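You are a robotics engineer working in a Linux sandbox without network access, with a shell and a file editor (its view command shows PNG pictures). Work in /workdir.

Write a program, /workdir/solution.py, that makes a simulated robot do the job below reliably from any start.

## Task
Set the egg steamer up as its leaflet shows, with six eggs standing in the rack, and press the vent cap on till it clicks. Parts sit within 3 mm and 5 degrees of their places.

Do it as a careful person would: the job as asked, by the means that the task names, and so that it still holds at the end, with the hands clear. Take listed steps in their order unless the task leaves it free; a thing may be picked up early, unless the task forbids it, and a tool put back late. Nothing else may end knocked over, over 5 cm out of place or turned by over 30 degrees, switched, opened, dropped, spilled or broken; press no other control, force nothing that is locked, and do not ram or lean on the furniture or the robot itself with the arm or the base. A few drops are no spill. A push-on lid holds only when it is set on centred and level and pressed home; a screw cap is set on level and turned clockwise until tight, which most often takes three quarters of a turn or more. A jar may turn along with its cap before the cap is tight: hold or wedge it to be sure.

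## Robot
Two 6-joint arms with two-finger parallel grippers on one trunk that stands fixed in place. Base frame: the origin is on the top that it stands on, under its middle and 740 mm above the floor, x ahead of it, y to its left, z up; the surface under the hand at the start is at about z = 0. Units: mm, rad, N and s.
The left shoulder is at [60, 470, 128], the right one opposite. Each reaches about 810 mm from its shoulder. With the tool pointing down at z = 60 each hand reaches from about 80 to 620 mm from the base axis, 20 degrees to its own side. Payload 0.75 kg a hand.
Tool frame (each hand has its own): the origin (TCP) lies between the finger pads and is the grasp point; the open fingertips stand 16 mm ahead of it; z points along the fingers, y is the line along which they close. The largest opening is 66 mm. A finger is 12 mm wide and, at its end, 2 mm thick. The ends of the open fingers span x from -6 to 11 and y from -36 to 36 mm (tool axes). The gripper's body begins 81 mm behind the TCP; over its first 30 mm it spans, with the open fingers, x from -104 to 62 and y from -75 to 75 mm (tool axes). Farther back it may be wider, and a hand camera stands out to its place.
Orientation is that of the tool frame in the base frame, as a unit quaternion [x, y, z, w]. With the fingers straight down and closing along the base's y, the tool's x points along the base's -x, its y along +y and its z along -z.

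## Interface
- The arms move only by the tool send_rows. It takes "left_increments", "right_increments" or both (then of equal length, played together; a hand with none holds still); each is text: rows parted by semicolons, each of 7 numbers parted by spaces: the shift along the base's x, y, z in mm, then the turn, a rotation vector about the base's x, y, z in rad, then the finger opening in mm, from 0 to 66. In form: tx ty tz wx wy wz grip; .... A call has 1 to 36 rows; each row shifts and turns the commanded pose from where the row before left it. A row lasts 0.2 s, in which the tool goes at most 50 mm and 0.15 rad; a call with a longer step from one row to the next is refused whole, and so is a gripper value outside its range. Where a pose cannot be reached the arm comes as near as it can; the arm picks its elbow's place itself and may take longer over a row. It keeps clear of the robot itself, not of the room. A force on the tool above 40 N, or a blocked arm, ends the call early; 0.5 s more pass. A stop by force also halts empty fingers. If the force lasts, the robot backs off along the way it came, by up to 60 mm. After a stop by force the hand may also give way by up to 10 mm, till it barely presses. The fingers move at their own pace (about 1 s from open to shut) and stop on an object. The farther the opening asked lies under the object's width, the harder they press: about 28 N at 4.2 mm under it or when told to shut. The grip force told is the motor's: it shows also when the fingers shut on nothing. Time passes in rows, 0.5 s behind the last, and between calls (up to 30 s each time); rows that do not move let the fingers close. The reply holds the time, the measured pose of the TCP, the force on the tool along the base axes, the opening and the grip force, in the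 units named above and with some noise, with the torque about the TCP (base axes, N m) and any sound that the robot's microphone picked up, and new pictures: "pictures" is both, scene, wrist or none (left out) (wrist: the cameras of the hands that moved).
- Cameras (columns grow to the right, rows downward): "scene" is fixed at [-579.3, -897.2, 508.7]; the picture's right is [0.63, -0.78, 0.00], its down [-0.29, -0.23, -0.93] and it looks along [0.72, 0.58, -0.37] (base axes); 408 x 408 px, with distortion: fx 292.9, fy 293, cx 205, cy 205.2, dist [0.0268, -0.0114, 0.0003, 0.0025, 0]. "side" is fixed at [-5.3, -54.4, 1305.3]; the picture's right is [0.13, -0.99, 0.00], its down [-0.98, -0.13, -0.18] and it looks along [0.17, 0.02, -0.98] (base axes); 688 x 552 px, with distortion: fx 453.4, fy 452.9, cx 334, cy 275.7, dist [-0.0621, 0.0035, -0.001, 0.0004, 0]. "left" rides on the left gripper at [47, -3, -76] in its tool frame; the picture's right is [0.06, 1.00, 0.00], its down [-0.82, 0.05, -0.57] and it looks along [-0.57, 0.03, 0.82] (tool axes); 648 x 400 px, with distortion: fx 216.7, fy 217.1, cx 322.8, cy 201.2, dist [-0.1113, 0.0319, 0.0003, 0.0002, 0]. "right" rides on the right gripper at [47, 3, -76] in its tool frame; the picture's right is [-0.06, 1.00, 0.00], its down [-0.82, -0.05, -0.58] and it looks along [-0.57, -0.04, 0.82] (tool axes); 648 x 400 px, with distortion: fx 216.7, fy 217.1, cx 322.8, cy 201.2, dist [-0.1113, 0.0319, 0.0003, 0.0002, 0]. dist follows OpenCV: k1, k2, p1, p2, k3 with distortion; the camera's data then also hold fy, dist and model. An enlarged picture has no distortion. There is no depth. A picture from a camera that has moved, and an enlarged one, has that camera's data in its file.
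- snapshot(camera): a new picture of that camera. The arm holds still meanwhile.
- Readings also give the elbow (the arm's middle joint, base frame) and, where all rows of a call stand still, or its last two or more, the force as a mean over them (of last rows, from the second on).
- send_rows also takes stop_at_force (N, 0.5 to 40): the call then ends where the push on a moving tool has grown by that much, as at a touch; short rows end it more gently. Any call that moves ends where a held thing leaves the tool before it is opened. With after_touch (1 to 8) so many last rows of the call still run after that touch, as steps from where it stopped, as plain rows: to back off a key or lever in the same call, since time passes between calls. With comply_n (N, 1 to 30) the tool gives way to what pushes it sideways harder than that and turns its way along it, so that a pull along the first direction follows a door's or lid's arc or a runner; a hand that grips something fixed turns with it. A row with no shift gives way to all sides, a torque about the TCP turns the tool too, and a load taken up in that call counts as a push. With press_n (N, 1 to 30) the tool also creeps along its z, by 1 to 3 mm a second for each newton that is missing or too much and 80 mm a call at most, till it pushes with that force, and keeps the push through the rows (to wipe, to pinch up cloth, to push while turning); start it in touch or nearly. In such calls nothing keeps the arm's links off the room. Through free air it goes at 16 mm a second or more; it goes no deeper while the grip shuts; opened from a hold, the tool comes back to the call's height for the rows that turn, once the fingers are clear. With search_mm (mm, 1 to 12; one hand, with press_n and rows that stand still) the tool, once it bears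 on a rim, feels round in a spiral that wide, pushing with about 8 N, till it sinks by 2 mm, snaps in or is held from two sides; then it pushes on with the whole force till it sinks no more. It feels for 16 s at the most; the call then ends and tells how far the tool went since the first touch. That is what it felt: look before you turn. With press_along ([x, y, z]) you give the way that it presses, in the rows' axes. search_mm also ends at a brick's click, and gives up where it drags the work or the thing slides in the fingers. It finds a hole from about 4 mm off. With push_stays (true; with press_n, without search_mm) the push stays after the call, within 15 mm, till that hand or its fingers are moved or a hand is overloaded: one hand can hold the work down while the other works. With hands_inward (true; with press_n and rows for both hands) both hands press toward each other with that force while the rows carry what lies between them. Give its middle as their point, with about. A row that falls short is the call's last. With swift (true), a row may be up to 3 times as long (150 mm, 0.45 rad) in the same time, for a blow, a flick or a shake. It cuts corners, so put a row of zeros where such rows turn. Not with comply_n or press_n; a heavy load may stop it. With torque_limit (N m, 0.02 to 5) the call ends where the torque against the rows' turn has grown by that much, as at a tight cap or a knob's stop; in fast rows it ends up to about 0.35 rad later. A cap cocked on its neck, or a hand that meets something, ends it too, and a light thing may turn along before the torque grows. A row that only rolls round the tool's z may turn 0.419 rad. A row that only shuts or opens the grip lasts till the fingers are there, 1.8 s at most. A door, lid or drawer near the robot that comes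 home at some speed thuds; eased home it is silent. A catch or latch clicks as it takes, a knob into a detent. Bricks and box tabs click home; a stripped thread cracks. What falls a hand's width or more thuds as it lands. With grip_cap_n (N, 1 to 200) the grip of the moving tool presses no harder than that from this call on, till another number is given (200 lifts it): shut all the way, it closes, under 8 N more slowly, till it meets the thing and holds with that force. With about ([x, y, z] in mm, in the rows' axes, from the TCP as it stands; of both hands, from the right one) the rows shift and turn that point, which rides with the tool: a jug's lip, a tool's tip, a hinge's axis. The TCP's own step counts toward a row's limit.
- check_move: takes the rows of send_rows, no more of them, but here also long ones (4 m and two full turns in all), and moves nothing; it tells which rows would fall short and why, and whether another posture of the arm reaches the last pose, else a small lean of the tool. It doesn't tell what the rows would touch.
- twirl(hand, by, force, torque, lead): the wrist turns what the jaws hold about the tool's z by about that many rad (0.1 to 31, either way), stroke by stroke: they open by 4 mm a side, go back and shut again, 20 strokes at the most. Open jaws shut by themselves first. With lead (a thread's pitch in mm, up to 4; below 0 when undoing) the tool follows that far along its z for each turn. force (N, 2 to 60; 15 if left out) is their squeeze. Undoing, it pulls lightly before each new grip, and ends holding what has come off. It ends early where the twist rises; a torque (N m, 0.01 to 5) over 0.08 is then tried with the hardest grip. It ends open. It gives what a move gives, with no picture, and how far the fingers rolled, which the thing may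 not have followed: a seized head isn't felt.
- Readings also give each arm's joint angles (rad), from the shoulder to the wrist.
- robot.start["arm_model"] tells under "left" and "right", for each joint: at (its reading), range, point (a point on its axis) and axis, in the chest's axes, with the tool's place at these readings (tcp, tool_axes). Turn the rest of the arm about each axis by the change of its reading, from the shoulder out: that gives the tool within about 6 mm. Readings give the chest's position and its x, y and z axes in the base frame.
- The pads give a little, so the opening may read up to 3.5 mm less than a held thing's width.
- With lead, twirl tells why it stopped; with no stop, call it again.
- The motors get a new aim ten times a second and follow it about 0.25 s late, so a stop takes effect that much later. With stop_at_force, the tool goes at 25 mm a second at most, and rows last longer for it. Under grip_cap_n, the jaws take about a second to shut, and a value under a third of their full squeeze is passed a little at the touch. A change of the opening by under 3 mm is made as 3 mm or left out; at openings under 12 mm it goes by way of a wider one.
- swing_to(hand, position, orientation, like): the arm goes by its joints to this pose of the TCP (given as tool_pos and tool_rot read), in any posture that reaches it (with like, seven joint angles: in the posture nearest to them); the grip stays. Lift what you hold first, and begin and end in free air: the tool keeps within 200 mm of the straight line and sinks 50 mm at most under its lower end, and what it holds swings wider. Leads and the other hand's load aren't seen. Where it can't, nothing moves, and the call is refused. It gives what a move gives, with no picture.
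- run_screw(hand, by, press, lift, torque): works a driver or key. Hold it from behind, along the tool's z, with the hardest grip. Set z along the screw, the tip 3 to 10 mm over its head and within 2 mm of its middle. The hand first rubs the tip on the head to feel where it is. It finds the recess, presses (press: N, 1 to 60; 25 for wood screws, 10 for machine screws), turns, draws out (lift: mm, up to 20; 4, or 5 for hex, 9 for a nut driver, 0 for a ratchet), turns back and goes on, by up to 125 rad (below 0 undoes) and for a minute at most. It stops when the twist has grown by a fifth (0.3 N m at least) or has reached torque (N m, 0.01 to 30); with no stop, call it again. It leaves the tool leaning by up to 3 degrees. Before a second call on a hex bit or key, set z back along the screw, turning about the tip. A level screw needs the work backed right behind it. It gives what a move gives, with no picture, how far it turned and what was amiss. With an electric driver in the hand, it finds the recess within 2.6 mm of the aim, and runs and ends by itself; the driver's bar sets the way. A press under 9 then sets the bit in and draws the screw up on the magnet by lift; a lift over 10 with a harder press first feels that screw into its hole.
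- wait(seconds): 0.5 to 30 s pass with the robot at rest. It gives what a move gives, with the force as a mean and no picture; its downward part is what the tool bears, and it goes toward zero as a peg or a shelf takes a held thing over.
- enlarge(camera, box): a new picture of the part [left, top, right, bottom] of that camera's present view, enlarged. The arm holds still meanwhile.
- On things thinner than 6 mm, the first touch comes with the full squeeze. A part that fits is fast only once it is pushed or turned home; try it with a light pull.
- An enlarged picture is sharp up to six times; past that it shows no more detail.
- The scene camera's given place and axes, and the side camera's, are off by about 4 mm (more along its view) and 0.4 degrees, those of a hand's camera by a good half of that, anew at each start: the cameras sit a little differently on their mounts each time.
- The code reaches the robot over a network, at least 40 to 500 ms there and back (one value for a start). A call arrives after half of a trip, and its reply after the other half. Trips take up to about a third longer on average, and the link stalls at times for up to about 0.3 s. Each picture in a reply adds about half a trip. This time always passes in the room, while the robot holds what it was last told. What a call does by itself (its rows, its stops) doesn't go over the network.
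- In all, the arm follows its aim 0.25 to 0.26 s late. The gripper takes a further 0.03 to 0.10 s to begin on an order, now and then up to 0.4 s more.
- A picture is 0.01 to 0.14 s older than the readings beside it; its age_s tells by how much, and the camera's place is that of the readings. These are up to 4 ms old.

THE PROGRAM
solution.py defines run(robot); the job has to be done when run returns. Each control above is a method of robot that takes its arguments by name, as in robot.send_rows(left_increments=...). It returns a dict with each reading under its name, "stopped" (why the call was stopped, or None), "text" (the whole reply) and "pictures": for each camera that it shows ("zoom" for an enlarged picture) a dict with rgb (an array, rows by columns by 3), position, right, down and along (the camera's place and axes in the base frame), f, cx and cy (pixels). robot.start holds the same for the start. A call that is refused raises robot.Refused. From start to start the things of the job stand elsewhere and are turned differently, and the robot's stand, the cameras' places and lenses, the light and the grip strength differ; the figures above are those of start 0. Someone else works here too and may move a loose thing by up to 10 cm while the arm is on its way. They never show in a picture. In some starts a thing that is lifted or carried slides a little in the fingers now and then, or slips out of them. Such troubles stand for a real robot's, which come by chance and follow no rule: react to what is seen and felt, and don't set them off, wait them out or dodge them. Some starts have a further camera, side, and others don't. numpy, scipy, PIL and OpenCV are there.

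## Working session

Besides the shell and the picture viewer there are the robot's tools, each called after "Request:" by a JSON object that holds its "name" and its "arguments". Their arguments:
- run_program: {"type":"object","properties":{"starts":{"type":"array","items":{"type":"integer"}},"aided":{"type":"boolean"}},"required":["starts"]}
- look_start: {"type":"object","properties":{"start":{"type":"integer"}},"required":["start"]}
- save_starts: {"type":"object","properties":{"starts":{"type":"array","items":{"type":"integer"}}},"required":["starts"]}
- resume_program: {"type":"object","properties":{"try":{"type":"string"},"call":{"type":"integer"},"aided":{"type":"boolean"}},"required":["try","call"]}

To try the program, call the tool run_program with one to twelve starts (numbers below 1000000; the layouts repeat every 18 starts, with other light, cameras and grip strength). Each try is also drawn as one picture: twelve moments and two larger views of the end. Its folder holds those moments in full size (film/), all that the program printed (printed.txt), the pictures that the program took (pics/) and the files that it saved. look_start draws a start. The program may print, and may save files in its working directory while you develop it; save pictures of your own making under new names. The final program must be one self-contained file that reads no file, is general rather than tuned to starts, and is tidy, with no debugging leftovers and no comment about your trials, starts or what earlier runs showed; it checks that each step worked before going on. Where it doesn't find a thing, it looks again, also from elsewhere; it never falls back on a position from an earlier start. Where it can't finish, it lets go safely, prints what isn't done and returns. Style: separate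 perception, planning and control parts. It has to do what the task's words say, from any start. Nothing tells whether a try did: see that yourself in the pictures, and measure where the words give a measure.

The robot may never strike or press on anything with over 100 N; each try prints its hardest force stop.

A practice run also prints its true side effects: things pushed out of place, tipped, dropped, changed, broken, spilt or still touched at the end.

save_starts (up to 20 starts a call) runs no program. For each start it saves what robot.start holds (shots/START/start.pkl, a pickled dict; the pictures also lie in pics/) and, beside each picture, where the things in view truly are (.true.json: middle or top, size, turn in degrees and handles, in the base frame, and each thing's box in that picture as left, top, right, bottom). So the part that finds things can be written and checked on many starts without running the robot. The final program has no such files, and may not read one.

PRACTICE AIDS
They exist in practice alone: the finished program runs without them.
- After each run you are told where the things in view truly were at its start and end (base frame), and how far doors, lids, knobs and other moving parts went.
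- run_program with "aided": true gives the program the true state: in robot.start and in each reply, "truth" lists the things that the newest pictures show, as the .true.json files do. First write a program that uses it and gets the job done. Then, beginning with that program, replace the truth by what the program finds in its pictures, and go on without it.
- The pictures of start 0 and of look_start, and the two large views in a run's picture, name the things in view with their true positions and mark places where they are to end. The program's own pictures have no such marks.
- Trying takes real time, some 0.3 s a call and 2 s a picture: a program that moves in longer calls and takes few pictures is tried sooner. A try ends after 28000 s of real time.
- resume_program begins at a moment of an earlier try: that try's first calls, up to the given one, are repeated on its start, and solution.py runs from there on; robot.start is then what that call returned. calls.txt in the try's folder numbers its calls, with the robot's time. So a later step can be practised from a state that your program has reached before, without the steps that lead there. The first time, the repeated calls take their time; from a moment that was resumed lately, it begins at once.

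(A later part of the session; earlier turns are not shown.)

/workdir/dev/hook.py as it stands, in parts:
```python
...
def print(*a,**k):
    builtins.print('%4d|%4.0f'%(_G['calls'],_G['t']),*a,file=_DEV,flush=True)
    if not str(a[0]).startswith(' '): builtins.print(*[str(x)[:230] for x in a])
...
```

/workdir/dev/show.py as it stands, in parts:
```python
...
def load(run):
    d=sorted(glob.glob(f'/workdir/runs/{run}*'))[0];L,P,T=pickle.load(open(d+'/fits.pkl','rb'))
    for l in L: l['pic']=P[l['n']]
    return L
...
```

```bash
cd /workdir && for s in 13 1 2 4; do echo == $s; grep -E "PLAN|Trying|OFF|SLIDE|ADJUST|REPLY" runs/029_start$s/dev.txt | cut -c1-170; done; python dev/final.py 029; ls runs/029_start4; tail -5 runs/029_start4/calls.txt
```

```text
== 13
  18|  12  PLAN water dish [146.  69.   0.] right cost 11.1 tilt 0.24 
  46| 111  PLAN egg rack [434. 117.   1.] left cost 18.0 tilt 0.00 RELAY [225.  75.   0.]
  70| 168  PLAN egg rack [225.  75.   0.] right cost 5.5 tilt 0.00 
  99| 232  PLAN egg [235. 205.  28.] left cost 10.7 tilt 0.20 
 121| 280  PLAN egg [307. 220.  27.] left cost 13.8 tilt 0.40 
 141| 320  PLAN egg [108. 213.  27.] left cost 8.0 tilt 0.20 
 164| 369  PLAN egg [280. 354.  31.] left cost 19.5 tilt 0.00 RELAY [175.   50.   25.5]
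 181| 407  PLAN egg [175.  50.  26.] right cost 6.2 tilt 0.00 
 206| 464  ADJUST egg rack [-0.7 -1.4 43.4]
 223| 498  PLAN egg [552. 294.  26.] left cost 11.9 tilt 0.20 
 243| 543  PLAN egg [398. 297.  31.] left cost 14.7 tilt 0.40 
 264| 588  PLAN clear collar [ 244. -366.    0.] right cost 5.3 tilt 0.00 
 288| 641  PLAN upper tier [ 455. -370.    0.] right cost 1.9 tilt 0.00 
 308| 680  PLAN omelette cup [ 303. -553.    0.] right cost 3.0 tilt 0.00 
 329| 720  PLAN omelette cup [ 139. -597.    0.] right cost 4.2 tilt 0.00 
 335| 733    REPLY None {'right hand out of reach, approached as far as the arm can': "row 2 (row 2: the arm would meet the robot's body; short by 10.0 mm and 0.0 rad)"} 
 335| 733 Trying again, as the right hand was out of reach.
 336| 735  PLAN omelette cup [ 139. -597.    0.] right cost 4.3 tilt 0.00 
 342| 744    REPLY None {'right hand out of reach, approached as far as the arm can': "row 2 (row 2: the arm would meet the robot's body; short by 8.0 mm and 0.0 rad)"} [
 342| 744 Trying again, as the right hand was out of reach.
 343| 747  PLAN omelette cup [ 139. -597.    0.] right cost 4.8 tilt 0.00 
 371| 801  PLAN lid [424. -99.  -1.] right cost 2.0 tilt 0.00 
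 395| 849  PLAN vent cap [ 379. -519.   -0.] right cost 2.4 tilt 0.00 
 420| 896    REPLY None {'heard': 'snap'} [0.5, -0.2, -0.2] [1.5, 3.4, 12.9]
== 1
  18|  13  PLAN water dish [290. 250.   0.] left cost 13.8 tilt 0.24 
  43| 113  PLAN egg rack [423. 237.   0.] left cost 1.9 tilt 0.00 
  64| 157  SLIDE egg rack [0.5 1.1 0. ] [1.4 0.3] lean 0.2 yaw -0.2
  64| 157 Trying again, as the egg rack is not in its place.
  65| 162  ADJUST egg rack [ 0.5  1.1 43. ]
  75| 181  PLAN egg [ 36. 164.  26.] left cost 3.2 tilt 0.00 
  95| 223  PLAN egg [113. 298.  26.] left cost 3.3 tilt 0.00 
 117| 271  PLAN egg [346. 395.  29.] left cost 4.8 tilt 0.00 
 136| 309  PLAN egg [404. 400.  29.] left cost 3.5 tilt 0.00 
 155| 348  PLAN egg [282. 448.  29.] left cost 6.5 tilt 0.00 
 176| 393  PLAN egg [548. 411.  25.] left cost 5.5 tilt 0.00 
 197| 438  PLAN clear collar [ 222. -230.   -0.] right cost 5.3 tilt 0.00 
 228| 516  PLAN upper tier [ 401. -230.    0.] right cost 2.0 tilt 0.00 
 250| 568  PLAN omelette cup [ 176. -395.    0.] right cost 7.2 tilt 0.15 
 271| 617  PLAN omelette cup [ 460. -451.    0.] right cost 5.9 tilt 0.15 
 291| 659  PLAN lid [434.  11.  -0.] right cost 6.7 tilt 0.15 
 314| 713  PLAN vent cap [ 353. -439.   -0.] right cost 5.4 tilt 0.15 
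 336| 759    REPLY None {'heard': 'snap'} [0.2, -0.9, -0.1] [2.7, 9.1, 12.5]
== 2
  46| 126  PLAN water dish [213.   8.  -1.] right cost 11.6 tilt 0.24 
  73| 185  PLAN egg rack [449.  19.   1.] right cost 9.6 tilt 0.30 
  94| 230  SLIDE egg rack [-0.9  0.   0.3] [1.1 0.4] lean 0.1 yaw 0.3
  94| 230 Trying again, as the egg rack is not in its place.
  95| 234  ADJUST egg rack [-0.9  0.  43.3]
 112| 269  PLAN egg [ 96. 203.  27.] left cost 18.1 tilt 0.00 RELAY [225.   25.   25.5]
 139| 345  PLAN egg [225.  25.  26.] right cost 6.2 tilt 0.00 
 167| 412  PLAN egg [287. 209.  30.] left cost 20.0 tilt 0.00 RELAY [275.   25.   25.5]
 185| 461  PLAN egg [275.  25.  26.] right cost 6.3 tilt 0.00 
 209| 521  PLAN egg [285. 267.  29.] left cost 18.7 tilt 0.00 RELAY [275.   25.   25.5]
 231| 582  PLAN egg [275.  25.  26.] right cost 6.3 tilt 0.00 
 251| 631  PLAN egg [518. 219.  27.] left cost 19.0 tilt 0.00 RELAY [300.   25.   25.5]
 273| 695  PLAN egg [300.  25.  26.] right cost 6.4 tilt 0.00 
 295| 748  PLAN egg [404. 271.  29.] left cost 19.3 tilt 0.40 
 319| 814  PLAN egg [406. 213.  30.] left cost 15.1 tilt 0.40 
 341| 861  PLAN clear collar [ 258. -453.   -0.] right cost 5.6 tilt 0.00 
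 366| 924  PLAN upper tier [ 454. -450.    0.] right cost 1.9 tilt 0.00 
 388| 974  PLAN omelette cup [ 144. -648.    0.] right cost 5.0 tilt 0.00 
 410|1027  PLAN omelette cup [ 295. -668.    0.] right cost 3.4 tilt 0.00 
 430|1070  PLAN lid [ 451. -218.   -0.] right cost 2.0 tilt 0.00 
 458|1132  PLAN vent cap [ 442. -691.   -0.] right cost 3.7 tilt 0.00 
 478|1177    REPLY None {'heard': 'snap'} [0.5, -0.1, 0.3] [0.6, 2.0, 12.7]
== 4
  17|  10  PLAN water dish [ 85. 219.  -0.] right cost 13.5 tilt 0.28 
  47| 119  PLAN egg rack [437. 236.   0.] left cost 5.0 tilt 0.00 
  74| 183  PLAN egg [292. 286.  26.] left cost 3.2 tilt 0.00 
  93| 219  PLAN egg [276. 388.  29.] left cost 6.0 tilt 0.00 
 116| 273  PLAN egg [394. 388.  29.] left cost 5.7 tilt 0.00 
 135| 310  PLAN egg [494. 406.  25.] left cost 3.3 tilt 0.00 
 159| 363  ADJUST egg rack [-1.4  0.4 43.4]
 173| 396  PLAN egg [334. 447.  29.] left cost 5.0 tilt 0.00 
 194| 445  PLAN egg [ 83. 345.  27.] left cost 11.4 tilt 0.20 
 198| 454    REPLY None {'left hand out of reach, approached as far as the arm can': "row 4 (row 4: the arm would meet the robot's body; short by 5.0 mm and 0.0 rad)"} [1
 198| 454 Trying again, as the left hand was out of reach.
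 199| 457  PLAN egg [ 84. 346.  25.] left cost 12.5 tilt 0.20 
 203| 462    REPLY None {'left hand out of reach, approached as far as the arm can': "row 4 (row 4: the arm would meet the robot's body; short by 6.0 mm and 0.0 rad)"} [1
 203| 462 Trying again, as the left hand was out of reach.
 204| 465  PLAN egg [ 84. 346.  25.] left cost 12.6 tilt 0.20 
 210| 472    REPLY None {'left hand out of reach, approached as far as the arm can': "row 1 (row 1: the arm would meet the robot's body; short by 6.0 mm and 0.0 rad)"} [1
 210| 472 Trying again, as the left hand was out of reach.
 211| 475  PLAN egg [ 84. 346.  25.] left cost 13.7 tilt 0.20 
 215| 482    REPLY None {'left hand out of reach, approached as far as the arm can': "row 3 (row 3: the arm would meet the robot's body; short by 16.0 mm and 0.0 rad)"} [
 215| 482 Trying again, as the left hand was out of reach.
 216| 485  PLAN egg [ 84. 346.  25.] left cost 13.7 tilt 0.20 
 220| 490    REPLY None {'left hand out of reach, approached as far as the arm can': "row 2 (row 2: the arm would meet the robot's body; short by 3.0 mm and 0.0 rad)"} [-
 220| 490 Trying again, as the left hand was out of reach.
 221| 493  PLAN egg [ 84. 346.  25.] left cost 13.6 tilt 0.20 
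 225| 498    REPLY None {'left hand out of reach, approached as far as the arm can': "row 3 (row 3: the arm would meet the robot's body; short by 17.0 mm and 0.0 rad)"} [
 225| 498 Trying again, as the left hand was out of reach.
 226| 501  PLAN egg [ 84. 346.  25.] left cost 13.6 tilt 0.20 
 230| 507    REPLY None {'left hand out of reach, approached as far as the arm can': "row 3 (row 3: the arm would meet the robot's body; short by 16.0 mm and 0.0 rad)"} [
 230| 507 Trying again, as the left hand was out of reach.
 231| 509  PLAN egg [ 84. 346.  25.] left cost 13.7 tilt 0.20 
 235| 515    REPLY None {'left hand out of reach, approached as far as the arm can': "row 3 (row 3: the arm would meet the robot's body; short by 18.0 mm and 0.0 rad)"} [
 235| 515 Trying again, as the left hand was out of reach.
 236| 518  PLAN egg [ 84. 346.  25.] left cost 13.6 tilt 0.20 
 240| 523    REPLY None {'left hand out of reach, approached as far as the arm can': "row 3 (row 3: the arm would meet the robot's body; short by 16.0 mm and 0.0 rad)"} [
 240| 523 Trying again, as the left hand was out of reach.
029_start1 eggs 62/t2 62/t1 63/t2 63/t1 62/t0 62/t1 | dish 0,0,31 t0 | rack 0,-1,60 t0 | collar 1,-1,73 t0 | tier 1,-1,114 t0 | lid 1,-1,139 t0 | cap 1,-1,169 t0 | cups 113 t0 113 t0
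029_start13 eggs 61/t0 63/t1 62/t0 62/t1 62/t1 62/t0 | dish -1,0,31 t0 | rack 0,0,60 t0 | collar 0,-1,73 t0 | tier -1,-1,114 t0 | lid -1,-1,139 t0 | cap -1,-1,169 t0 | cups 113 t0 113 t0
029_start2 eggs 61/t0 61/t0 61/t0 63/t0 61/t0 62/t2 | dish 0,1,31 t0 | rack 0,1,60 t0 | collar 0,1,73 t0 | tier -1,1,114 t0 | lid -1,1,139 t0 | cap -1,1,169 t0 | cups 113 t0 113 t0
029_start4 eggs 62/t1 62/t1 62/t2 61/t0 62/t1 | dish -1,-1,31 t0 | rack 1,1,60 t0 | collar 125,249,30 t0 | tier -114,309,18 t0 | lid -202,63,32 t0 | cap -32,453,8 t0 | cups 13 t0 13 t0
calls.txt
dev.txt
film
film.png
fits.pkl
moves.pkl
pics
printed.txt
solution.py
238 520.2 s enlarge
239 521.7 s send_rows
240 523.0 s send_rows
241 525.6 s send_rows
242 533.3 s send_rows
```

```bash
cd /workdir; cat dev/x_self.py; grep -n "def hand_skin" -A32 src/10_models.py src/00_geometry.py src/25_world.py | head -60
```

```text
import pickle
def run(robot):
    rng=np.random.default_rng(1);out=[]
    for hand in ('left','right'):
        L=Linkage(robot.start,hand);T0=L.start_tool
        n=0
        while n<260:
            side=1 if hand=='left' else -1
            if rng.random()<.7:
                a=rng.uniform(-2.2,1.8)*side;r=rng.uniform(110,290);p=L.shoulder*(1,1,0)+turn_z(a)@(r,0,0)+rng.choice([15,25,60,120,200])*UP
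            else: p=np.array([rng.uniform(-20,190),rng.uniform(-40,190)*side,rng.choice([15,25,60,120,200])])
            d=rng.uniform(0,6.3);T=pose(turn(rng.uniform(0,1)*np.array([np.cos(d),np.sin(d),0]))@turn_z(rng.uniform(0,6.3))@DOWN,p)
            q=L.solve(T)
            if L.margin(q)<.06 or apply(T,hand_skin(60))[:,2].min()<1 or np.abs(twist_between(L.tool(q),T)).max()>.01: continue
            n+=1
            up=shifted(T,unit((T[:3,3]-L.shoulder)*(1,1,0))*max(0,330-np.hypot(*(T[:2,3]-L.shoulder[:2])))+(230-p[2])*UP)
            qs=list(np.linspace(L.solve(T0),L.solve(up),8))+list(np.linspace(L.solve(up),q,7))[1:]
            Ts=[L.tool(x) for x in qs]
            rows=';'.join('%.2f %.2f %.2f %.4f %.4f %.4f 60'%tuple(twist_between(a,b)) for a,b in zip(Ts,Ts[1:]))
            try:
                r=robot.check_move(**{hand+'_increments':rows});out.append((hand,qs,r['text']))
            except robot.Refused as e: out.append((hand,qs,'REF '+str(e)))
    pickle.dump(out,open('self.pkl','wb'))
    seen=set()
    for h,q,t in out:
        if len(t)//40 not in seen and len(seen)<6: seen.add(len(t)//40);print(t[:500])
src/10_models.py:223:def hand_skin(opening):
src/10_models.py-224-    """Points on the fingers and the gripper's body, in the tool frame."""
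src/10_models.py-225-    points = []
src/10_models.py-226-    for side, back in itertools.product((-1, 1), (0, 4, 8, 13, 19, 26, 35, 45, 57, 70, 85)):
src/10_models.py-227-        corners = finger_corners(side, opening, back)
src/10_models.py-228-        points += [corners, (corners[:2] + corners[2:]) / 2]
src/10_models.py-229-    boxes = (((-25, 0, 25), np.linspace(-75, 75, 7), (-81, -110)),      # rail
src/10_models.py-230-             ((45, 62), (-10, 10), (-72, -95)),                         # hand camera
src/10_models.py-231-             ((-60, -82, -104), (-25, 0, 25), (-95, -140)),             # camera bracket
src/10_models.py-232-             ((-35, 35), (-35, 35), (-150, -200)))                      # wrist
src/10_models.py-233-    return np.vstack(points + [list(itertools.product(*box)) for box in boxes])
src/10_models.py-234-
src/10_models.py-235-
src/10_models.py-236-class Linkage:
src/10_models.py-237-    """Kinematics of one arm: waist, shoulder, elbow, forearm roll, pitch, tool roll.
src/10_models.py-238-
src/10_models.py-239-    The angles are those of a z-y-y-z-y-z chain that points straight up at zero.
src/10_models.py-240-    """
src/10_models.py-241-
src/10_models.py-242-    def __init__(self, start, hand):
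src/10_models.py-243-        model = start["arm_model"][hand]
src/10_models.py-244-        moving = [0, 1, 3, 4, 5, 6]
src/10_models.py-245-        chest = np.round(start["chest position"])
src/10_models.py-246-        points = np.array(model["point"])[moving] + chest
src/10_models.py-247-        self.start_tool = pose(Rotation.from_matrix(np.transpose(model["tool_axes"])).as_matrix(),
src/10_models.py-248-                               model["tcp"] + chest)
src/10_models.py-249-        self.shoulder = points[1]
src/10_models.py-250-        chain = [points[1], points[2], points[4], self.start_tool[:3, 3]]
src/10_models.py-251-        self.lengths = np.linalg.norm(np.diff(chain, axis=0), axis=1)
src/10_models.py-252-        self.limits = np.array(model["range"])[moving]
src/10_models.py-253-        bias = self.solve(self.start_tool) - np.array(model["at"])[moving]
src/10_models.py-254-        self.limits[[1, 2, 4]] += bias[[1, 2, 4], None]
src/10_models.py-255-
```

```bash
cd /workdir && cat src/25_world.py
```

```text
# =============================================================================
# Perception: the estimate of the world
# =============================================================================

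class Thing:
    """One part. `local` is its pose in the tool frame of its `holder` (an arm), in the
    frame of the `support` (a thing) on which it is seated, or else in the base frame."""

    def __init__(self, kind, slot):
        self.kind, self.slot = kind, slot
        self.local = self.holder = self.support = None

    def parent_pose(self):
        if self.holder:
            return self.holder.tool()
        return self.support.pose() if self.support else pose()

    def pose(self):
        return self.parent_pose() @ self.local

    def points(self):
        return apply(self.pose(), self.kind.skin)

    def as_gripped(self, edges):
        """An outline (n x 6) as it looks now: a soft part is flattened between the fingers."""
        if not (self.holder and self.kind.soft):
            return edges
        across = self.local[1, :3]
        squeeze = 1 - (self.holder.opening + 0.7) / (2 * self.kind.radius)
        flatten = np.eye(3) - squeeze * np.outer(across, across)
        return np.c_[edges[:, :3] @ flatten, unit(edges[:, 3:] @ flatten)]


class ArmEstimate:
    """Where one arm's tool and camera truly are, given its joint readings.

    The errors are slices of the filter's state: offsets of the joints, their sag
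    under gravity, the seat of the arm and of its camera, and a residue that is
    forgotten as the arm travels.
    """

    JOINTS, SAG, MOUNT, CAMERA, RESIDUE = (slice(0, 6), slice(6, 9), slice(9, 15),
                                           slice(15, 21), slice(21, 27))
    RESIDUE_SIGMA = np.array([0.5, 0.5, 0.5, 0.003, 0.003, 0.002])
    SIGMA = np.r_[[0.025] * 6, [0.012] * 3, [1.5] * 3, [0.004] * 3, [2.5] * 3, [0.004] * 3,
                  RESIDUE_SIGMA]

    def __init__(self, start, hand, errors, slot):
        self.linkage = Linkage(start, hand)
        self.errors, self.slot = errors, slot
        given = Picture(hand, start["pictures"][hand]).given
        self.camera_seat = inverse(self.linkage.start_tool) @ given
        self.q = self.linkage.solve(self.linkage.start_tool)
        self.opening = start[hand + "_width"]

    @staticmethod
    def loads(q):
        """Rough gravity torque on the three pitch joints, as a 6 x 3 matrix."""
        upper, fore = np.sin(q[1]), np.sin(q[1] + q[2])
        hand = fore * np.cos(q[4]) + np.cos(q[1] + q[2]) * np.sin(q[4]) * np.cos(q[3])
        loads = np.zeros((6, 3))
        loads[1, 0], loads[2, 1], loads[4, 2] = upper + 0.7 * fore, fore + 0.3 * hand, hand
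        return loads

    def _true_joints(self, q):
        return q + self.errors[self.JOINTS] + self.loads(q) @ self.errors[self.SAG]

    def _mount(self):
        shoulder = pose(origin=self.linkage.shoulder)
        return nudged(shoulder, self.errors[self.MOUNT]) @ inverse(shoulder)

    def tool(self, q=None):
        joints = self._true_joints(self.q if q is None else q)
        return nudged(self._mount() @ self.linkage.tool(joints), self.errors[self.RESIDUE])

    def camera(self, q=None):
        return self.tool(q) @ nudged(self.camera_seat, self.errors[self.CAMERA])

    def solve(self, tool):
        """The joint readings at which the tool truly has this pose, as far as the joints go."""
        joints = self.linkage.solve(inverse(self._mount()) @ nudged(tool, -self.errors[self.RESIDUE]))
        q = joints
        for _ in range(2):
            q = q + joints - self._true_joints(q)
        return np.clip(q, *(self.linkage.limits + (0.04, -0.04)).T)

    def tool_slopes(self, point):
        """Twist of the tool, about a point, for a unit change of each error."""
        origin = self.tool()[:3, 3]
        joints = lever(origin, point) @ self.linkage.jacobian(self._true_joints(self.q))
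        return np.c_[joints, joints @ self.loads(self.q), lever(self.linkage.shoulder, point),
                     np.zeros((6, 6)), lever(origin, point)]

    def camera_slopes(self, point):
        slopes = self.tool_slopes(point)
        slopes[:, self.CAMERA] = lever(self.camera()[:3, 3], point) @ in_parent_axes(self.tool())
        return slopes


class World:
    """Kalman filter over the errors of arms and fixed cameras and the poses of things."""

    MOST_THINGS = 24
    FIXED_CAMERA_SIGMA = np.array([5, 5, 8, 0.007, 0.007, 0.007])

    def __init__(self, start):
        arm_size = len(ArmEstimate.SIGMA)
        sigmas = np.r_[ArmEstimate.SIGMA, ArmEstimate.SIGMA, self.FIXED_CAMERA_SIGMA,
                       self.FIXED_CAMERA_SIGMA, np.ones(6 * self.MOST_THINGS)]
        self.errors, self.covariance = np.zeros(len(sigmas)), np.diag(sigmas ** 2)
        self.arms = {}
        for number, hand in enumerate(("left", "right")):
            slot = slice(number * arm_size, (number + 1) * arm_size)
            self.arms[hand] = ArmEstimate(start, hand, self.errors[slot], slot)
        slots = [slice(i, i + 6) for i in range(2 * arm_size, len(sigmas), 6)]
        self.fixed_cameras = {"side": slots[0], "scene": slots[1]}
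        self.free_slots = slots[2:]
        self.things = []

    # ---- bookkeeping

    def add(self, kind, frame, doubt):
        thing = Thing(kind, self.free_slots.pop())
        self.things.append(thing)
        self.restart(thing, frame, doubt)
        return thing

    def forget(self, thing):
        self.things.remove(thing)
        self.free_slots.append(thing.slot)

    def restart(self, thing, local, doubt, holder=None, support=None):
        """Give a thing a new pose that owes nothing to earlier pictures."""
        thing.local, thing.holder, thing.support = local, holder, support
        self.covariance[thing.slot], self.covariance[:, thing.slot] = 0, 0
        self.covariance[thing.slot, thing.slot] = doubt

    def loosen(self, thing, doubt):
        self.covariance[thing.slot, thing.slot] += doubt

    def jostle(self):
        """Allow for the steamer, and the rack that lies loose in it, having been touched."""
        for thing in self.steamer():
            if thing.kind in (BASE, RACK):
                self.loosen(thing, spread(0.2, 0, 0, 0.0015))

    def all_of(self, kind):
        return [thing for thing in self.things if thing.kind is kind]

    def loose(self, kind):
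        return [thing for thing in self.all_of(kind) if not thing.support]

    def seated(self, kind):
        return [thing for thing in self.all_of(kind) if thing.support]

    def steamer(self):
        """The base and all that is seated on it."""
        return self.all_of(BASE) + [thing for thing in self.things if thing.support]

    def held(self):
        return next((thing for thing in self.things if thing.holder), None)

    def arm_moved(self, hand, q):
        """Take a new joint reading; the arm's residue fades with the way it has gone."""
        arm = self.arms[hand]
        way = twist_between(arm.linkage.tool(arm.q), arm.linkage.tool(q))
        kept = np.exp(-(np.linalg.norm(way[:3]) + 200 * np.linalg.norm(way[3:])) / 200)
        part = slice(arm.slot.start + arm.RESIDUE.start, arm.slot.stop)
        self.errors[part] *= kept
        self.covariance[part] *= kept
        self.covariance[:, part] *= kept
        self.covariance[part, part] += (1 - kept ** 2) * np.diag(arm.RESIDUE_SIGMA ** 2)
        arm.q = q

    # ---- what a camera sees

    def camera_pose(self, picture):
        if picture.camera in self.arms:
            return self.arms[picture.camera].camera()
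        return nudged(picture.given, self.errors[self.fixed_cameras[picture.camera]])

    def behind_fingers(self, hand, points):
        """Which points the fingers hide from the hand's own camera."""
        arm = self.arms[hand]
        to_camera = inverse(arm.camera())
        seen = apply(to_camera, points)
        flat = seen[:, :2] / np.maximum(seen[:, 2:], 1)
        hidden = np.zeros(len(points), bool)
        for corners in finger_hulls(arm.opening):
            corners = apply(to_camera @ arm.tool(), corners)
            hull = cv2.convexHull(np.float32(corners[:, :2] / np.maximum(corners[:, 2:], 3)))[:, 0]
            sides = unit(np.roll(hull, -1, 0) - hull)
            outside = (flat[:, None] - hull) * np.c_[sides[:, 1], -sides[:, 0]]
            hidden |= outside.sum(2).max(1) < 0.025
        return hidden

    def in_view(self, picture, points, bodies):
        """Which points of the first of some (kind, pose) bodies show in a picture."""
        camera = self.camera_pose(picture)
        shown = picture.shows(apply(inverse(camera), points))
        if picture.camera in self.arms:
            shown &= ~self.behind_fingers(picture.camera, points)
        steps = np.r_[np.arange(1.5, 30, 1.5), np.arange(30, 150, 2.5)]
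        for other, (kind, frame) in enumerate(bodies):
            starts = apply(inverse(frame), points[shown])
            toward = apply(inverse(frame), camera[:3, 3]) - starts
            rays = starts[:, None] + steps[:, None] * unit(toward)[:, None]
            near = ((np.hypot(rays[..., 0], rays[..., 1]) < kind.radius)
                    & (rays[..., 2] > kind.bottom) & (rays[..., 2] < kind.top)
                    & (steps < np.linalg.norm(toward, axis=1)[:, None]))
            near[near] = kind.clearance(rays[near], opaque_only=True) < (0.2 if other else -0.6)
            shown[shown] = ~near.any(1)
        return shown

    def bodies_near(self, frame, reach, but=None):
        poses = [(thing.kind, thing.pose()) for thing in self.things if thing is not but]
        return [(kind, other) for kind, other in poses
                if distance(other, frame) < reach + kind.radius]

    def visible_outline(self, picture, kind, frame, bodies):
        """The visible edges of a part, and their share of those that face the camera."""
        eye = apply(inverse(frame), self.camera_pose(picture)[:3, 3])
        edges = kind.outline(eye)
        shown = self.in_view(picture, apply(frame, edges[:, :3]), [(kind, frame)] + bodies)
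        return edges[shown], shown.mean()

    # ---- measuring

    def _slopes(self, picture, point, thing=None):
        """Twist about `point` of a thing against the camera, for each entry of the state."""
        slopes = np.zeros((6, len(self.errors)))
        if picture.camera in self.arms:
            arm = self.arms[picture.camera]
            slopes[:, arm.slot] = -arm.camera_slopes(point)
        else:
            slopes[:, self.fixed_cameras[picture.camera]] = -lever(picture.given[:3, 3], point)
        while thing:
            slopes[:, thing.slot] = (lever(thing.pose()[:3, 3], point)
                                     @ in_parent_axes(thing.parent_pose()))
            if thing.holder:
                slopes[:, thing.holder.slot] += thing.holder.tool_slopes(point)
            thing = thing.support
        return slopes

    def _update(self, slopes, weight, pull):
        cross = self.covariance @ slopes.T
        gain = cross @ np.linalg.inv(np.eye(6) + weight @ slopes @ cross)
        self.errors += gain @ pull
        self.covariance -= gain @ weight @ cross.T
        self.covariance = (self.covariance + self.covariance.T) / 2
        for thing in self.things:
            thing.local = nudged(thing.local, self.errors[thing.slot])
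            self.errors[thing.slot] = 0

    def _fit(self, picture, outline_at, frame, slopes, doubt=0):
        prior = slopes @ self.covariance @ slopes.T + doubt + EdgeFitter.FLOOR
        return EdgeFitter(picture, self.camera_pose(picture)).fit(outline_at, frame, prior)

    def try_out(self, picture, kind, frame, doubt, thing=None):
        """Fit a part that is guessed to be at a pose, without taking the result in."""
        bodies = self.bodies_near(frame, kind.radius + 70, thing)

        def outline_at(at):
            edges, share = self.visible_outline(picture, kind, at, bodies)
            return thing.as_gripped(edges) if thing else edges, share

        return self._fit(picture, outline_at, frame, self._slopes(picture, frame[:3, 3], thing), doubt)

    def measure(self, picture, thing, doubt=np.zeros((6, 6))):
        """Fit a known thing, allowing for a further doubt about its local pose."""
        axes = in_parent_axes(thing.parent_pose())
        return self.try_out(picture, thing.kind, thing.pose(), axes @ doubt @ axes.T, thing)

    def outline_of(self, picture, thing):
        """The visible edges of a known thing, and their share of those that face the camera."""
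        frame = thing.pose()
        bodies = self.bodies_near(frame, thing.kind.radius + 70, thing)
        return self.visible_outline(picture, thing.kind, frame, bodies)

    def measure_together(self, picture, things, doubts):
        """Fit things as one rigid outline that moves with the first, once for each doubt.

        Such a fit is hard to mislead but not fine. There is none if too little shows.
        """
        frame, edges = things[0].pose(), []
        for thing in things:
            own, relative = self.outline_of(picture, thing)[0], inverse(frame) @ thing.pose()
            edges.append(np.c_[apply(relative, own[:, :3]), own[:, 3:] @ relative[:3, :3].T])
        edges = np.vstack(edges)
        slopes = self._slopes(picture, frame[:3, 3], things[0])
        for doubt in doubts if len(edges) > 80 else ():
            fit = self._fit(picture, lambda at: (edges, 1.0), frame, slopes, doubt)
            yield fit.blunted(spread(1.0, 1.0, 0.005, 0.005))

    def accept(self, picture, thing, fit):
        self._update(self._slopes(picture, thing.pose()[:3, 3], thing), fit.weight, fit.pull)

    def sight_fingers(self, picture):
        """Learn how a hand camera sits from where its own fingertips show."""
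        arm = self.arms[picture.camera]
        tool, edges = arm.tool(), finger_edges(arm.opening)
        slopes = self._slopes(picture, tool[:3, 3])
        slopes[:, arm.slot] += arm.tool_slopes(tool[:3, 3])
        fit = self._fit(picture, lambda at: (edges, 1.0), tool, slopes)
        if fit.score > 0.55:
            self._update(slopes, fit.weight, fit.pull)
```

```bash
cd /workdir && find runs -name self.pkl; ls runs | tail -30 | tr '\n' ' '; sed -n 255,300p src/10_models.py; cat src/30_eyes.py
```

```text
runs/028_start13/self.pkl
016_start0 016_start1 016_start10 016_start13 016_start3 016_start7 017_start1 018_start1 019_start1 020_start1 020_start3 020_start5 021_start1 022_start10 023_start10 023_start3 024_start10 024_start3 025_start10 025_start5 026_start10 027_start0 027_start10 027_start13 027_start7 028_start13 029_start1 029_start13 029_start2 029_start4 
    def frames(self, q):
        """The tool's pose, the joints' axes and a point on each."""
        rotation, point, axes, points = np.eye(3), self.shoulder, [], []
        links = (0, self.lengths[0], self.lengths[1], 0, 0, self.lengths[2])
        for angle, rolls, link in zip(q, (True, False, False, True, False, True), links):
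            axes.append(rotation[:, 2 if rolls else 1])
            points.append(point)
            rotation = rotation @ (turn_z(angle) if rolls else turn_y(angle))
            point = point + link * rotation[:, 2]
        return pose(rotation, point), np.array(axes), np.array(points)

    def tool(self, q):
        return self.frames(q)[0]

    def jacobian(self, q):
        """Twist about the tool's origin for a unit turn of each joint."""
        tool, axes, points = self.frames(q)
        return np.vstack([np.cross(axes, tool[:3, 3] - points).T, axes.T])

    def solve(self, tool):
        """Joint angles for a tool pose; out of reach, the arm is stretched toward it."""
        upper, fore, hand = self.lengths
        x, y, z = tool[:3, 3] - hand * tool[:3, 2] - self.shoulder
        reach = np.hypot(x, y)
        cosine = (reach ** 2 + z ** 2 - upper ** 2 - fore ** 2) / (2 * upper * fore)
        elbow = np.arccos(np.clip(cosine, -1, 1))
        waist = np.arctan2(y, x)
        shoulder = np.arctan2(reach, z) - np.arctan2(fore * np.sin(elbow),
                                                     upper + fore * np.cos(elbow))
        wrist = (turn_z(waist) @ turn_y(shoulder + elbow)).T @ tool[:3, :3]
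        return np.array([waist, shoulder, elbow, np.arctan2(wrist[1, 2], wrist[0, 2]),
                         np.arccos(np.clip(wrist[2, 2], -1, 1)),
                         np.arctan2(wrist[2, 1], -wrist[2, 0])])

    def margin(self, q):
        """How far a posture is from the joints' limits and from singular postures."""
        return min((q - self.limits[:, 0]).min(), (self.limits[:, 1] - q).min(),
                   q[2] - 0.2, q[4] - 0.25, 1.9 - abs(q[3]))


# =============================================================================
# Perception: looking for parts and at them
# =============================================================================

class Eyes:
    """Takes pictures and keeps the estimate of the world up to date with them."""

    GOOD_SCORE = 0.45
    STANDING = spread(3, 0.5, 0.002, 0.04)      # doubt about a part that has just been found
    STANDING_EGG = spread(3, 4, 0.01, 0.01)     # an egg may stand in a holder
    LYING_EGG = spread(3, 1.5, 0.2, 0.2)

    def __init__(self, robot, world):
        self.robot, self.world = robot, world
        self.clutter = Clutter()
        self.lenses = {name: Picture(name, data) for name, data in robot.start["pictures"].items()}
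        self.let_downs = []     # (kind, pose) of parts that were not there on a closer look

    # ---- taking pictures

    def snapshot(self, camera):
        return Picture(camera, self.robot.snapshot(camera=camera)["pictures"][camera])

    def shoot(self, camera, points):
        """A picture of that part of a camera's view which holds the points."""
        lens = self.lenses[camera]
        local = apply(inverse(self.world.camera_pose(lens)), points)
        pixels = lens.project(local[local[:, 2] > 20])
        if len(pixels):
            low, high = np.clip([pixels.min(0) - 25, pixels.max(0) + 25], 0, lens.size)
            if (high - low).min() > 30 and ((high - low) / lens.size).max() < 0.8:
                reply = self.robot.enlarge(camera=camera, box=[int(v) for v in (*low, *high)])
                return Picture(camera, reply["pictures"]["zoom"])
        return self.snapshot(camera)

    def overview(self):
        """Overlapping enlargements that cover the table, if there is a camera over it."""
        if "side" not in self.lenses:
            return []
        return [self.shoot("side", np.array([(x, y + dy, 0) for x in (30, 620) for dy in (-240, 240)]))
                for y in (-520, -170, 170, 520)]

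    # ---- following known parts

    def update(self, picture, thing, doubt=None, gain=0.05, weakest=-1.0):
        """Measure a thing; it is let move by `doubt` if that raises the score by `gain`.

        Returns the fit, or None if the thing does not show where it should.
        """
        fit = self.world.measure(picture, thing)
        if doubt is not None and fit and fit.score < 0.88:
            wider = self.world.measure(picture, thing, doubt)
            needed = fit.score + min(gain, (1 - fit.score) / 2)
            if wider and wider.score > max(self.GOOD_SCORE, needed):
                self.world.loosen(thing, doubt)
                fit = wider
        if not fit or fit.score < self.GOOD_SCORE or fit.weakest < weakest:
            return None
        self.world.accept(picture, thing, fit)
        return fit

    def confirm(self, picture, thing, first):
        """Whether a loose part is wholly there on a close look, which also refines its pose."""
        self.world.loosen(thing, spread(1, 0.1, 0.001, 0.01))
        weakest = (0.40 if first else 0.30) - 0.08 * self._let_downs_at(thing.kind, thing.pose())
        if self.update(picture, thing, spread(4, 2, 0.02, 0.05), weakest=weakest):
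            return True
        self.let_downs.append((thing.kind, thing.pose()))
        return False

    def check_stance(self, picture, egg):
        """Tell anew, from close by, whether a loose egg stands or lies, and which way."""
        frame = egg.pose()
        upright = pose(origin=frame[:3, 3] + 4 * np.sin(lean(frame)) * UP)
        for _, _, found, doubt in self._best_stance(picture, EGG, upright, egg):
            if found[:3, 2] @ frame[:3, 2] < 0.995:
                self.world.restart(egg, found, doubt + spread(2, 0, 0, 0))

    def _let_downs_at(self, kind, frame):
        return sum(other is kind and distance(place, frame) < 15 for other, place in self.let_downs)

    def look(self, hand, things):
        """A picture of things from a hand's camera."""
        return self.shoot(hand, np.vstack([thing.points() for thing in things]))

    def take_bearings(self, picture):
        """Place a hand's camera, however wrongly it is read, by the large parts."""
        self.world.sight_fingers(picture)
        large = [thing for thing in self.world.things if not thing.kind.round and not thing.holder]
        large.sort(key=lambda thing: -self.world.outline_of(picture, thing)[1])
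        for fit in self.world.measure_together(picture, large, [0]) if large else ():
            if fit.score > 0.4:
                self.world.accept(picture, large[0], fit)
        for thing in large:
            if self.world.outline_of(picture, thing)[1] > 0.5:
                self.update(picture, thing)

    def follow_steamer(self, picture):
        """Measure the steamer as a whole and part by part. Returns False if it has gone."""
        stack, moved = self.world.steamer(), spread(6, 0, 0, 0.04)
        fits = self.world.measure_together(picture, stack, [0, moved])
        fit = next(fits, None)
        if fit and fit.score < 0.6:
            wider = next(fits)
            if wider.score > max(0.5, fit.score + 0.15):
                self.world.loosen(stack[0], moved)
                fit = wider
        if fit and fit.score < 0.33:
            return False
        if fit:
            self.world.accept(picture, stack[0], fit)
        for thing in stack:
            shifts = spread(2, 0, 0, 0.015) if thing.kind in (BASE, RACK) else None
            if not thing.kind.round and self.world.outline_of(picture, thing)[1] > 0.17:
                self.update(picture, thing, shifts, gain=0.12)
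        return True

    # ---- finding parts

    def discover(self, pictures, least_score, heights=(0.0,)):
        """Add the missing parts that show in the pictures, standing at one of the heights."""
        for kind in (TIER, BASE, RACK, LID, COLLAR, DISH, CUP, EGG, CAP):
            missing = kind.count - len(self.world.all_of(kind))
            found = self.sightings(pictures, kind, heights, missing + 3) if missing else []
            for score, picture, frame, doubt in found:
                score -= 0.1 * kind.round + 0.1 * self._let_downs_at(kind, frame)
                if score > least_score and missing and self._is_free(kind, frame):
                    self._anchor(picture, self.world.add(kind, frame, doubt))
                    missing -= 1
        for picture in pictures:
            self.clutter.add(Finder(picture, self.world.camera_pose(picture)), self.world.things)

    def rediscover_steamer(self, pictures, least_score):
        """Find the steamer, with all that is on it, by its topmost rim. Returns whether it showed."""
        stack = self.world.steamer()
        top = max((thing for thing in stack if thing.kind in (BASE, COLLAR, TIER, LID)),
                  key=lambda thing: thing.pose()[2, 3])
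        was = top.pose()
        self.world.things = [thing for thing in self.world.things if thing not in stack]
        found = self.sightings(pictures, top.kind, [was[2, 3]], 3)
        self.world.things += stack
        if not found or found[0][0] < least_score:
            return False
        _, picture, frame, doubt = found[0]
        yaw = wrapped(heading(frame) - heading(was), np.pi)
        motion = pose(turn_z(yaw), (*frame[:2, 3], 0)) @ pose(origin=(*-was[:2, 3], 0))
        self.world.restart(stack[0], motion @ stack[0].local, doubt)
        self.update(picture, top)
        self.world.loosen(stack[0], doubt)
        return True

    def _anchor(self, picture, thing):
        """Tie a new thing to the camera that found it, whose errors it shares."""
        fit = self.world.measure(picture, thing)
        self.world.loosen(thing, spread(40, 0, 0, 0.3 * (not thing.kind.round)))
        if fit:
            self.world.accept(picture, thing, fit)

    def sightings(self, pictures, kind, heights, most):
        """(score, picture, pose, doubt) for the likeliest free places of a kind, best first."""
        places = []
        for picture, height in itertools.product(pictures, heights):
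            finder = Finder(picture, self.world.camera_pose(picture))
            if finder.eye[2] > height + 120:
                places += [(match, picture, frame) for match, frame
                           in finder.places(kind, height - kind.bottom, most + kind.count)]
        found, tried = [], []
        for _, picture, frame in sorted(places, key=lambda place: -place[0]):
            new = all(np.linalg.norm((frame - other)[:3, 3]) > 15 for other in tried)
            if new and len(tried) < most and self._is_free(kind, frame):
                tried.append(frame)
                sighting = self._best_stance(picture, kind, frame)
                if sighting and sighting[0][0] > 0.33 and (kind.round or picture.camera != "side"):
                    close = self.shoot(picture.camera, apply(frame, kind.skin))
                    sighting = self._best_stance(close, kind, frame)
                found += sighting
        return sorted(found, key=lambda sighting: -sighting[0])

    def _best_stance(self, picture, kind, frame, thing=None):
        """A list of the one sighting that fits best at a place, or an empty one."""
        stances = [(frame, self.STANDING_EGG if kind is EGG else self.STANDING, 0)]
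        if kind is EGG:
            stances += [(pose(turn_z(yaw) @ turn_y(1.52), frame[:3, 3] - 4 * UP), self.LYING_EGG, 0.04)
                        for yaw in np.arange(6) * np.pi / 3]
        found = []
        for start, doubt, handicap in stances:
            fit = self.world.try_out(picture, kind, start, doubt, thing)
            if fit and fit.seen > 0.45:
                strain = fit.twist @ np.linalg.solve(doubt + spread(12, 6, 0.03, 0.05), fit.twist)
                score = (fit.score + fit.weakest) / 2 - handicap - 0.01 * strain
                level = np.r_[fit.twist[:2], 0, fit.twist[3:] * (handicap > 0, handicap > 0, 1)]
                found.append((score, picture, nudged(start, level), doubt))
                if score > 0.8 and not handicap:
                    break
        return sorted(found, key=lambda sighting: -sighting[0])[:1]

    def _is_free(self, kind, frame):
        """Whether a part could stand at a pose without being where another one is."""
        for other in self.world.things:
            middle = apply(inverse(other.pose()), frame[:3, 3])
            on_top = frame[2, 3] + kind.bottom > 20 and not other.kind.round
            outside = np.linalg.norm(np.maximum(np.abs(middle[:2]) - other.kind.half_size, 0))
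            if outside < 0.3 * kind.half_size[1] and not on_top and not other.holder:
                return False
        return True
```

```bash
cd /workdir && cat > tmp/s1.py <<'E'
import pickle,re,sys,collections
sys.path.insert(0,'dev')
from sol import *
out=pickle.load(open('runs/028_start13/self.pkl','rb'))
c=collections.Counter(re.sub(r'[\d.]+','N',t)[:260] for h,q,t in out)
for k,v in c.most_common(12): print(v,k)
print([t for h,q,t in out if 'body' in t][0])
E
python tmp/s1.py; ls tmp | head -80 | tr '\n' ' '
```

```text
404 every row is in reach
13 left hand would fall short: row N (row N: the arm would meet the robot's body; short by N mm and N rad; no clear posture reaches the last pose from here)
7 right hand would fall short: row N (row N: the arm would meet the robot's body; short by N mm and N rad; no clear posture reaches the last pose from here)
6 right hand would fall short: row N (row N: joint N at its end (N is at the shoulder); short by N mm and N rad; another posture of the arm reaches the last pose)
5 right hand would fall short: row N, N, N, N, N, N, N (row N: the arm would meet the robot's body; short by N mm and N rad; no clear posture reaches the last pose from here)
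4 left hand would fall short: row N (row N: joint N at its end (N is at the shoulder); short by N mm and N rad; another posture of the arm reaches the last pose)
4 left hand would fall short: row N, N, N, N, N, N, N, N, N, N (row N: the arm would meet the robot's body; short by N mm and N rad; another posture of the arm reaches the last pose)
4 left hand would fall short: row N, N, N, N, N (row N: joint N at its end (N is at the shoulder); short by N mm and N rad; another posture of the arm reaches the last pose)
4 left hand would fall short: row N, N, N, N, N, N, N (row N: the arm would meet the robot's body; short by N mm and N rad; no clear posture reaches the last pose from here)
3 left hand would fall short: row N, N (row N: the arm would meet the robot's body; short by N mm and N rad; no clear posture reaches the last pose from here)
3 left hand would fall short: row N, N, N, N (row N: the arm would meet the robot's body; short by N mm and N rad; no clear posture reaches the last pose from here)
3 left hand would fall short: row N, N, N, N, N, N (row N: joint N at its end (N is at the shoulder); short by N mm and N rad; another posture of the arm reaches the last pose)
left hand would fall short: row 13 (row 13: the arm would meet the robot's body; short by 39.0 mm and 0.0 rad; no clear posture reaches the last pose from here)
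a.png a_clear_collar.png a_egg_rack.png a_steamer_base.png a_steamer_lid.png a_upper_tier.png a_water_dish.png b.png b1.py b1.txt b2.py b3.py c1.png c1.py c2.png c3.png c4.png clear collar.pkl d1.pkl d1.py d2.py e1.py e2.py e3.py e4.py e5.py e6.py e7.py egg rack.pkl err_007_start12.pkl err_007_start3.pkl f1.py f2.py ims.pkl m0.png m1.png m1.py m2.png m2.py m3.png m3.py m4.py m5.py m6.py m7.py o1 o2 p1.py p2.py r1.py s1.py scenes1.png scenes2.png self_rows.pkl sides0.png sides1.png sides2.png steamer base.pkl steamer lid.pkl t1.py t2.py t3.py t4.py t5.py t6.py t7.py t8.py upper tier.pkl v1.py v2.py w1.py water dish.pkl 
```

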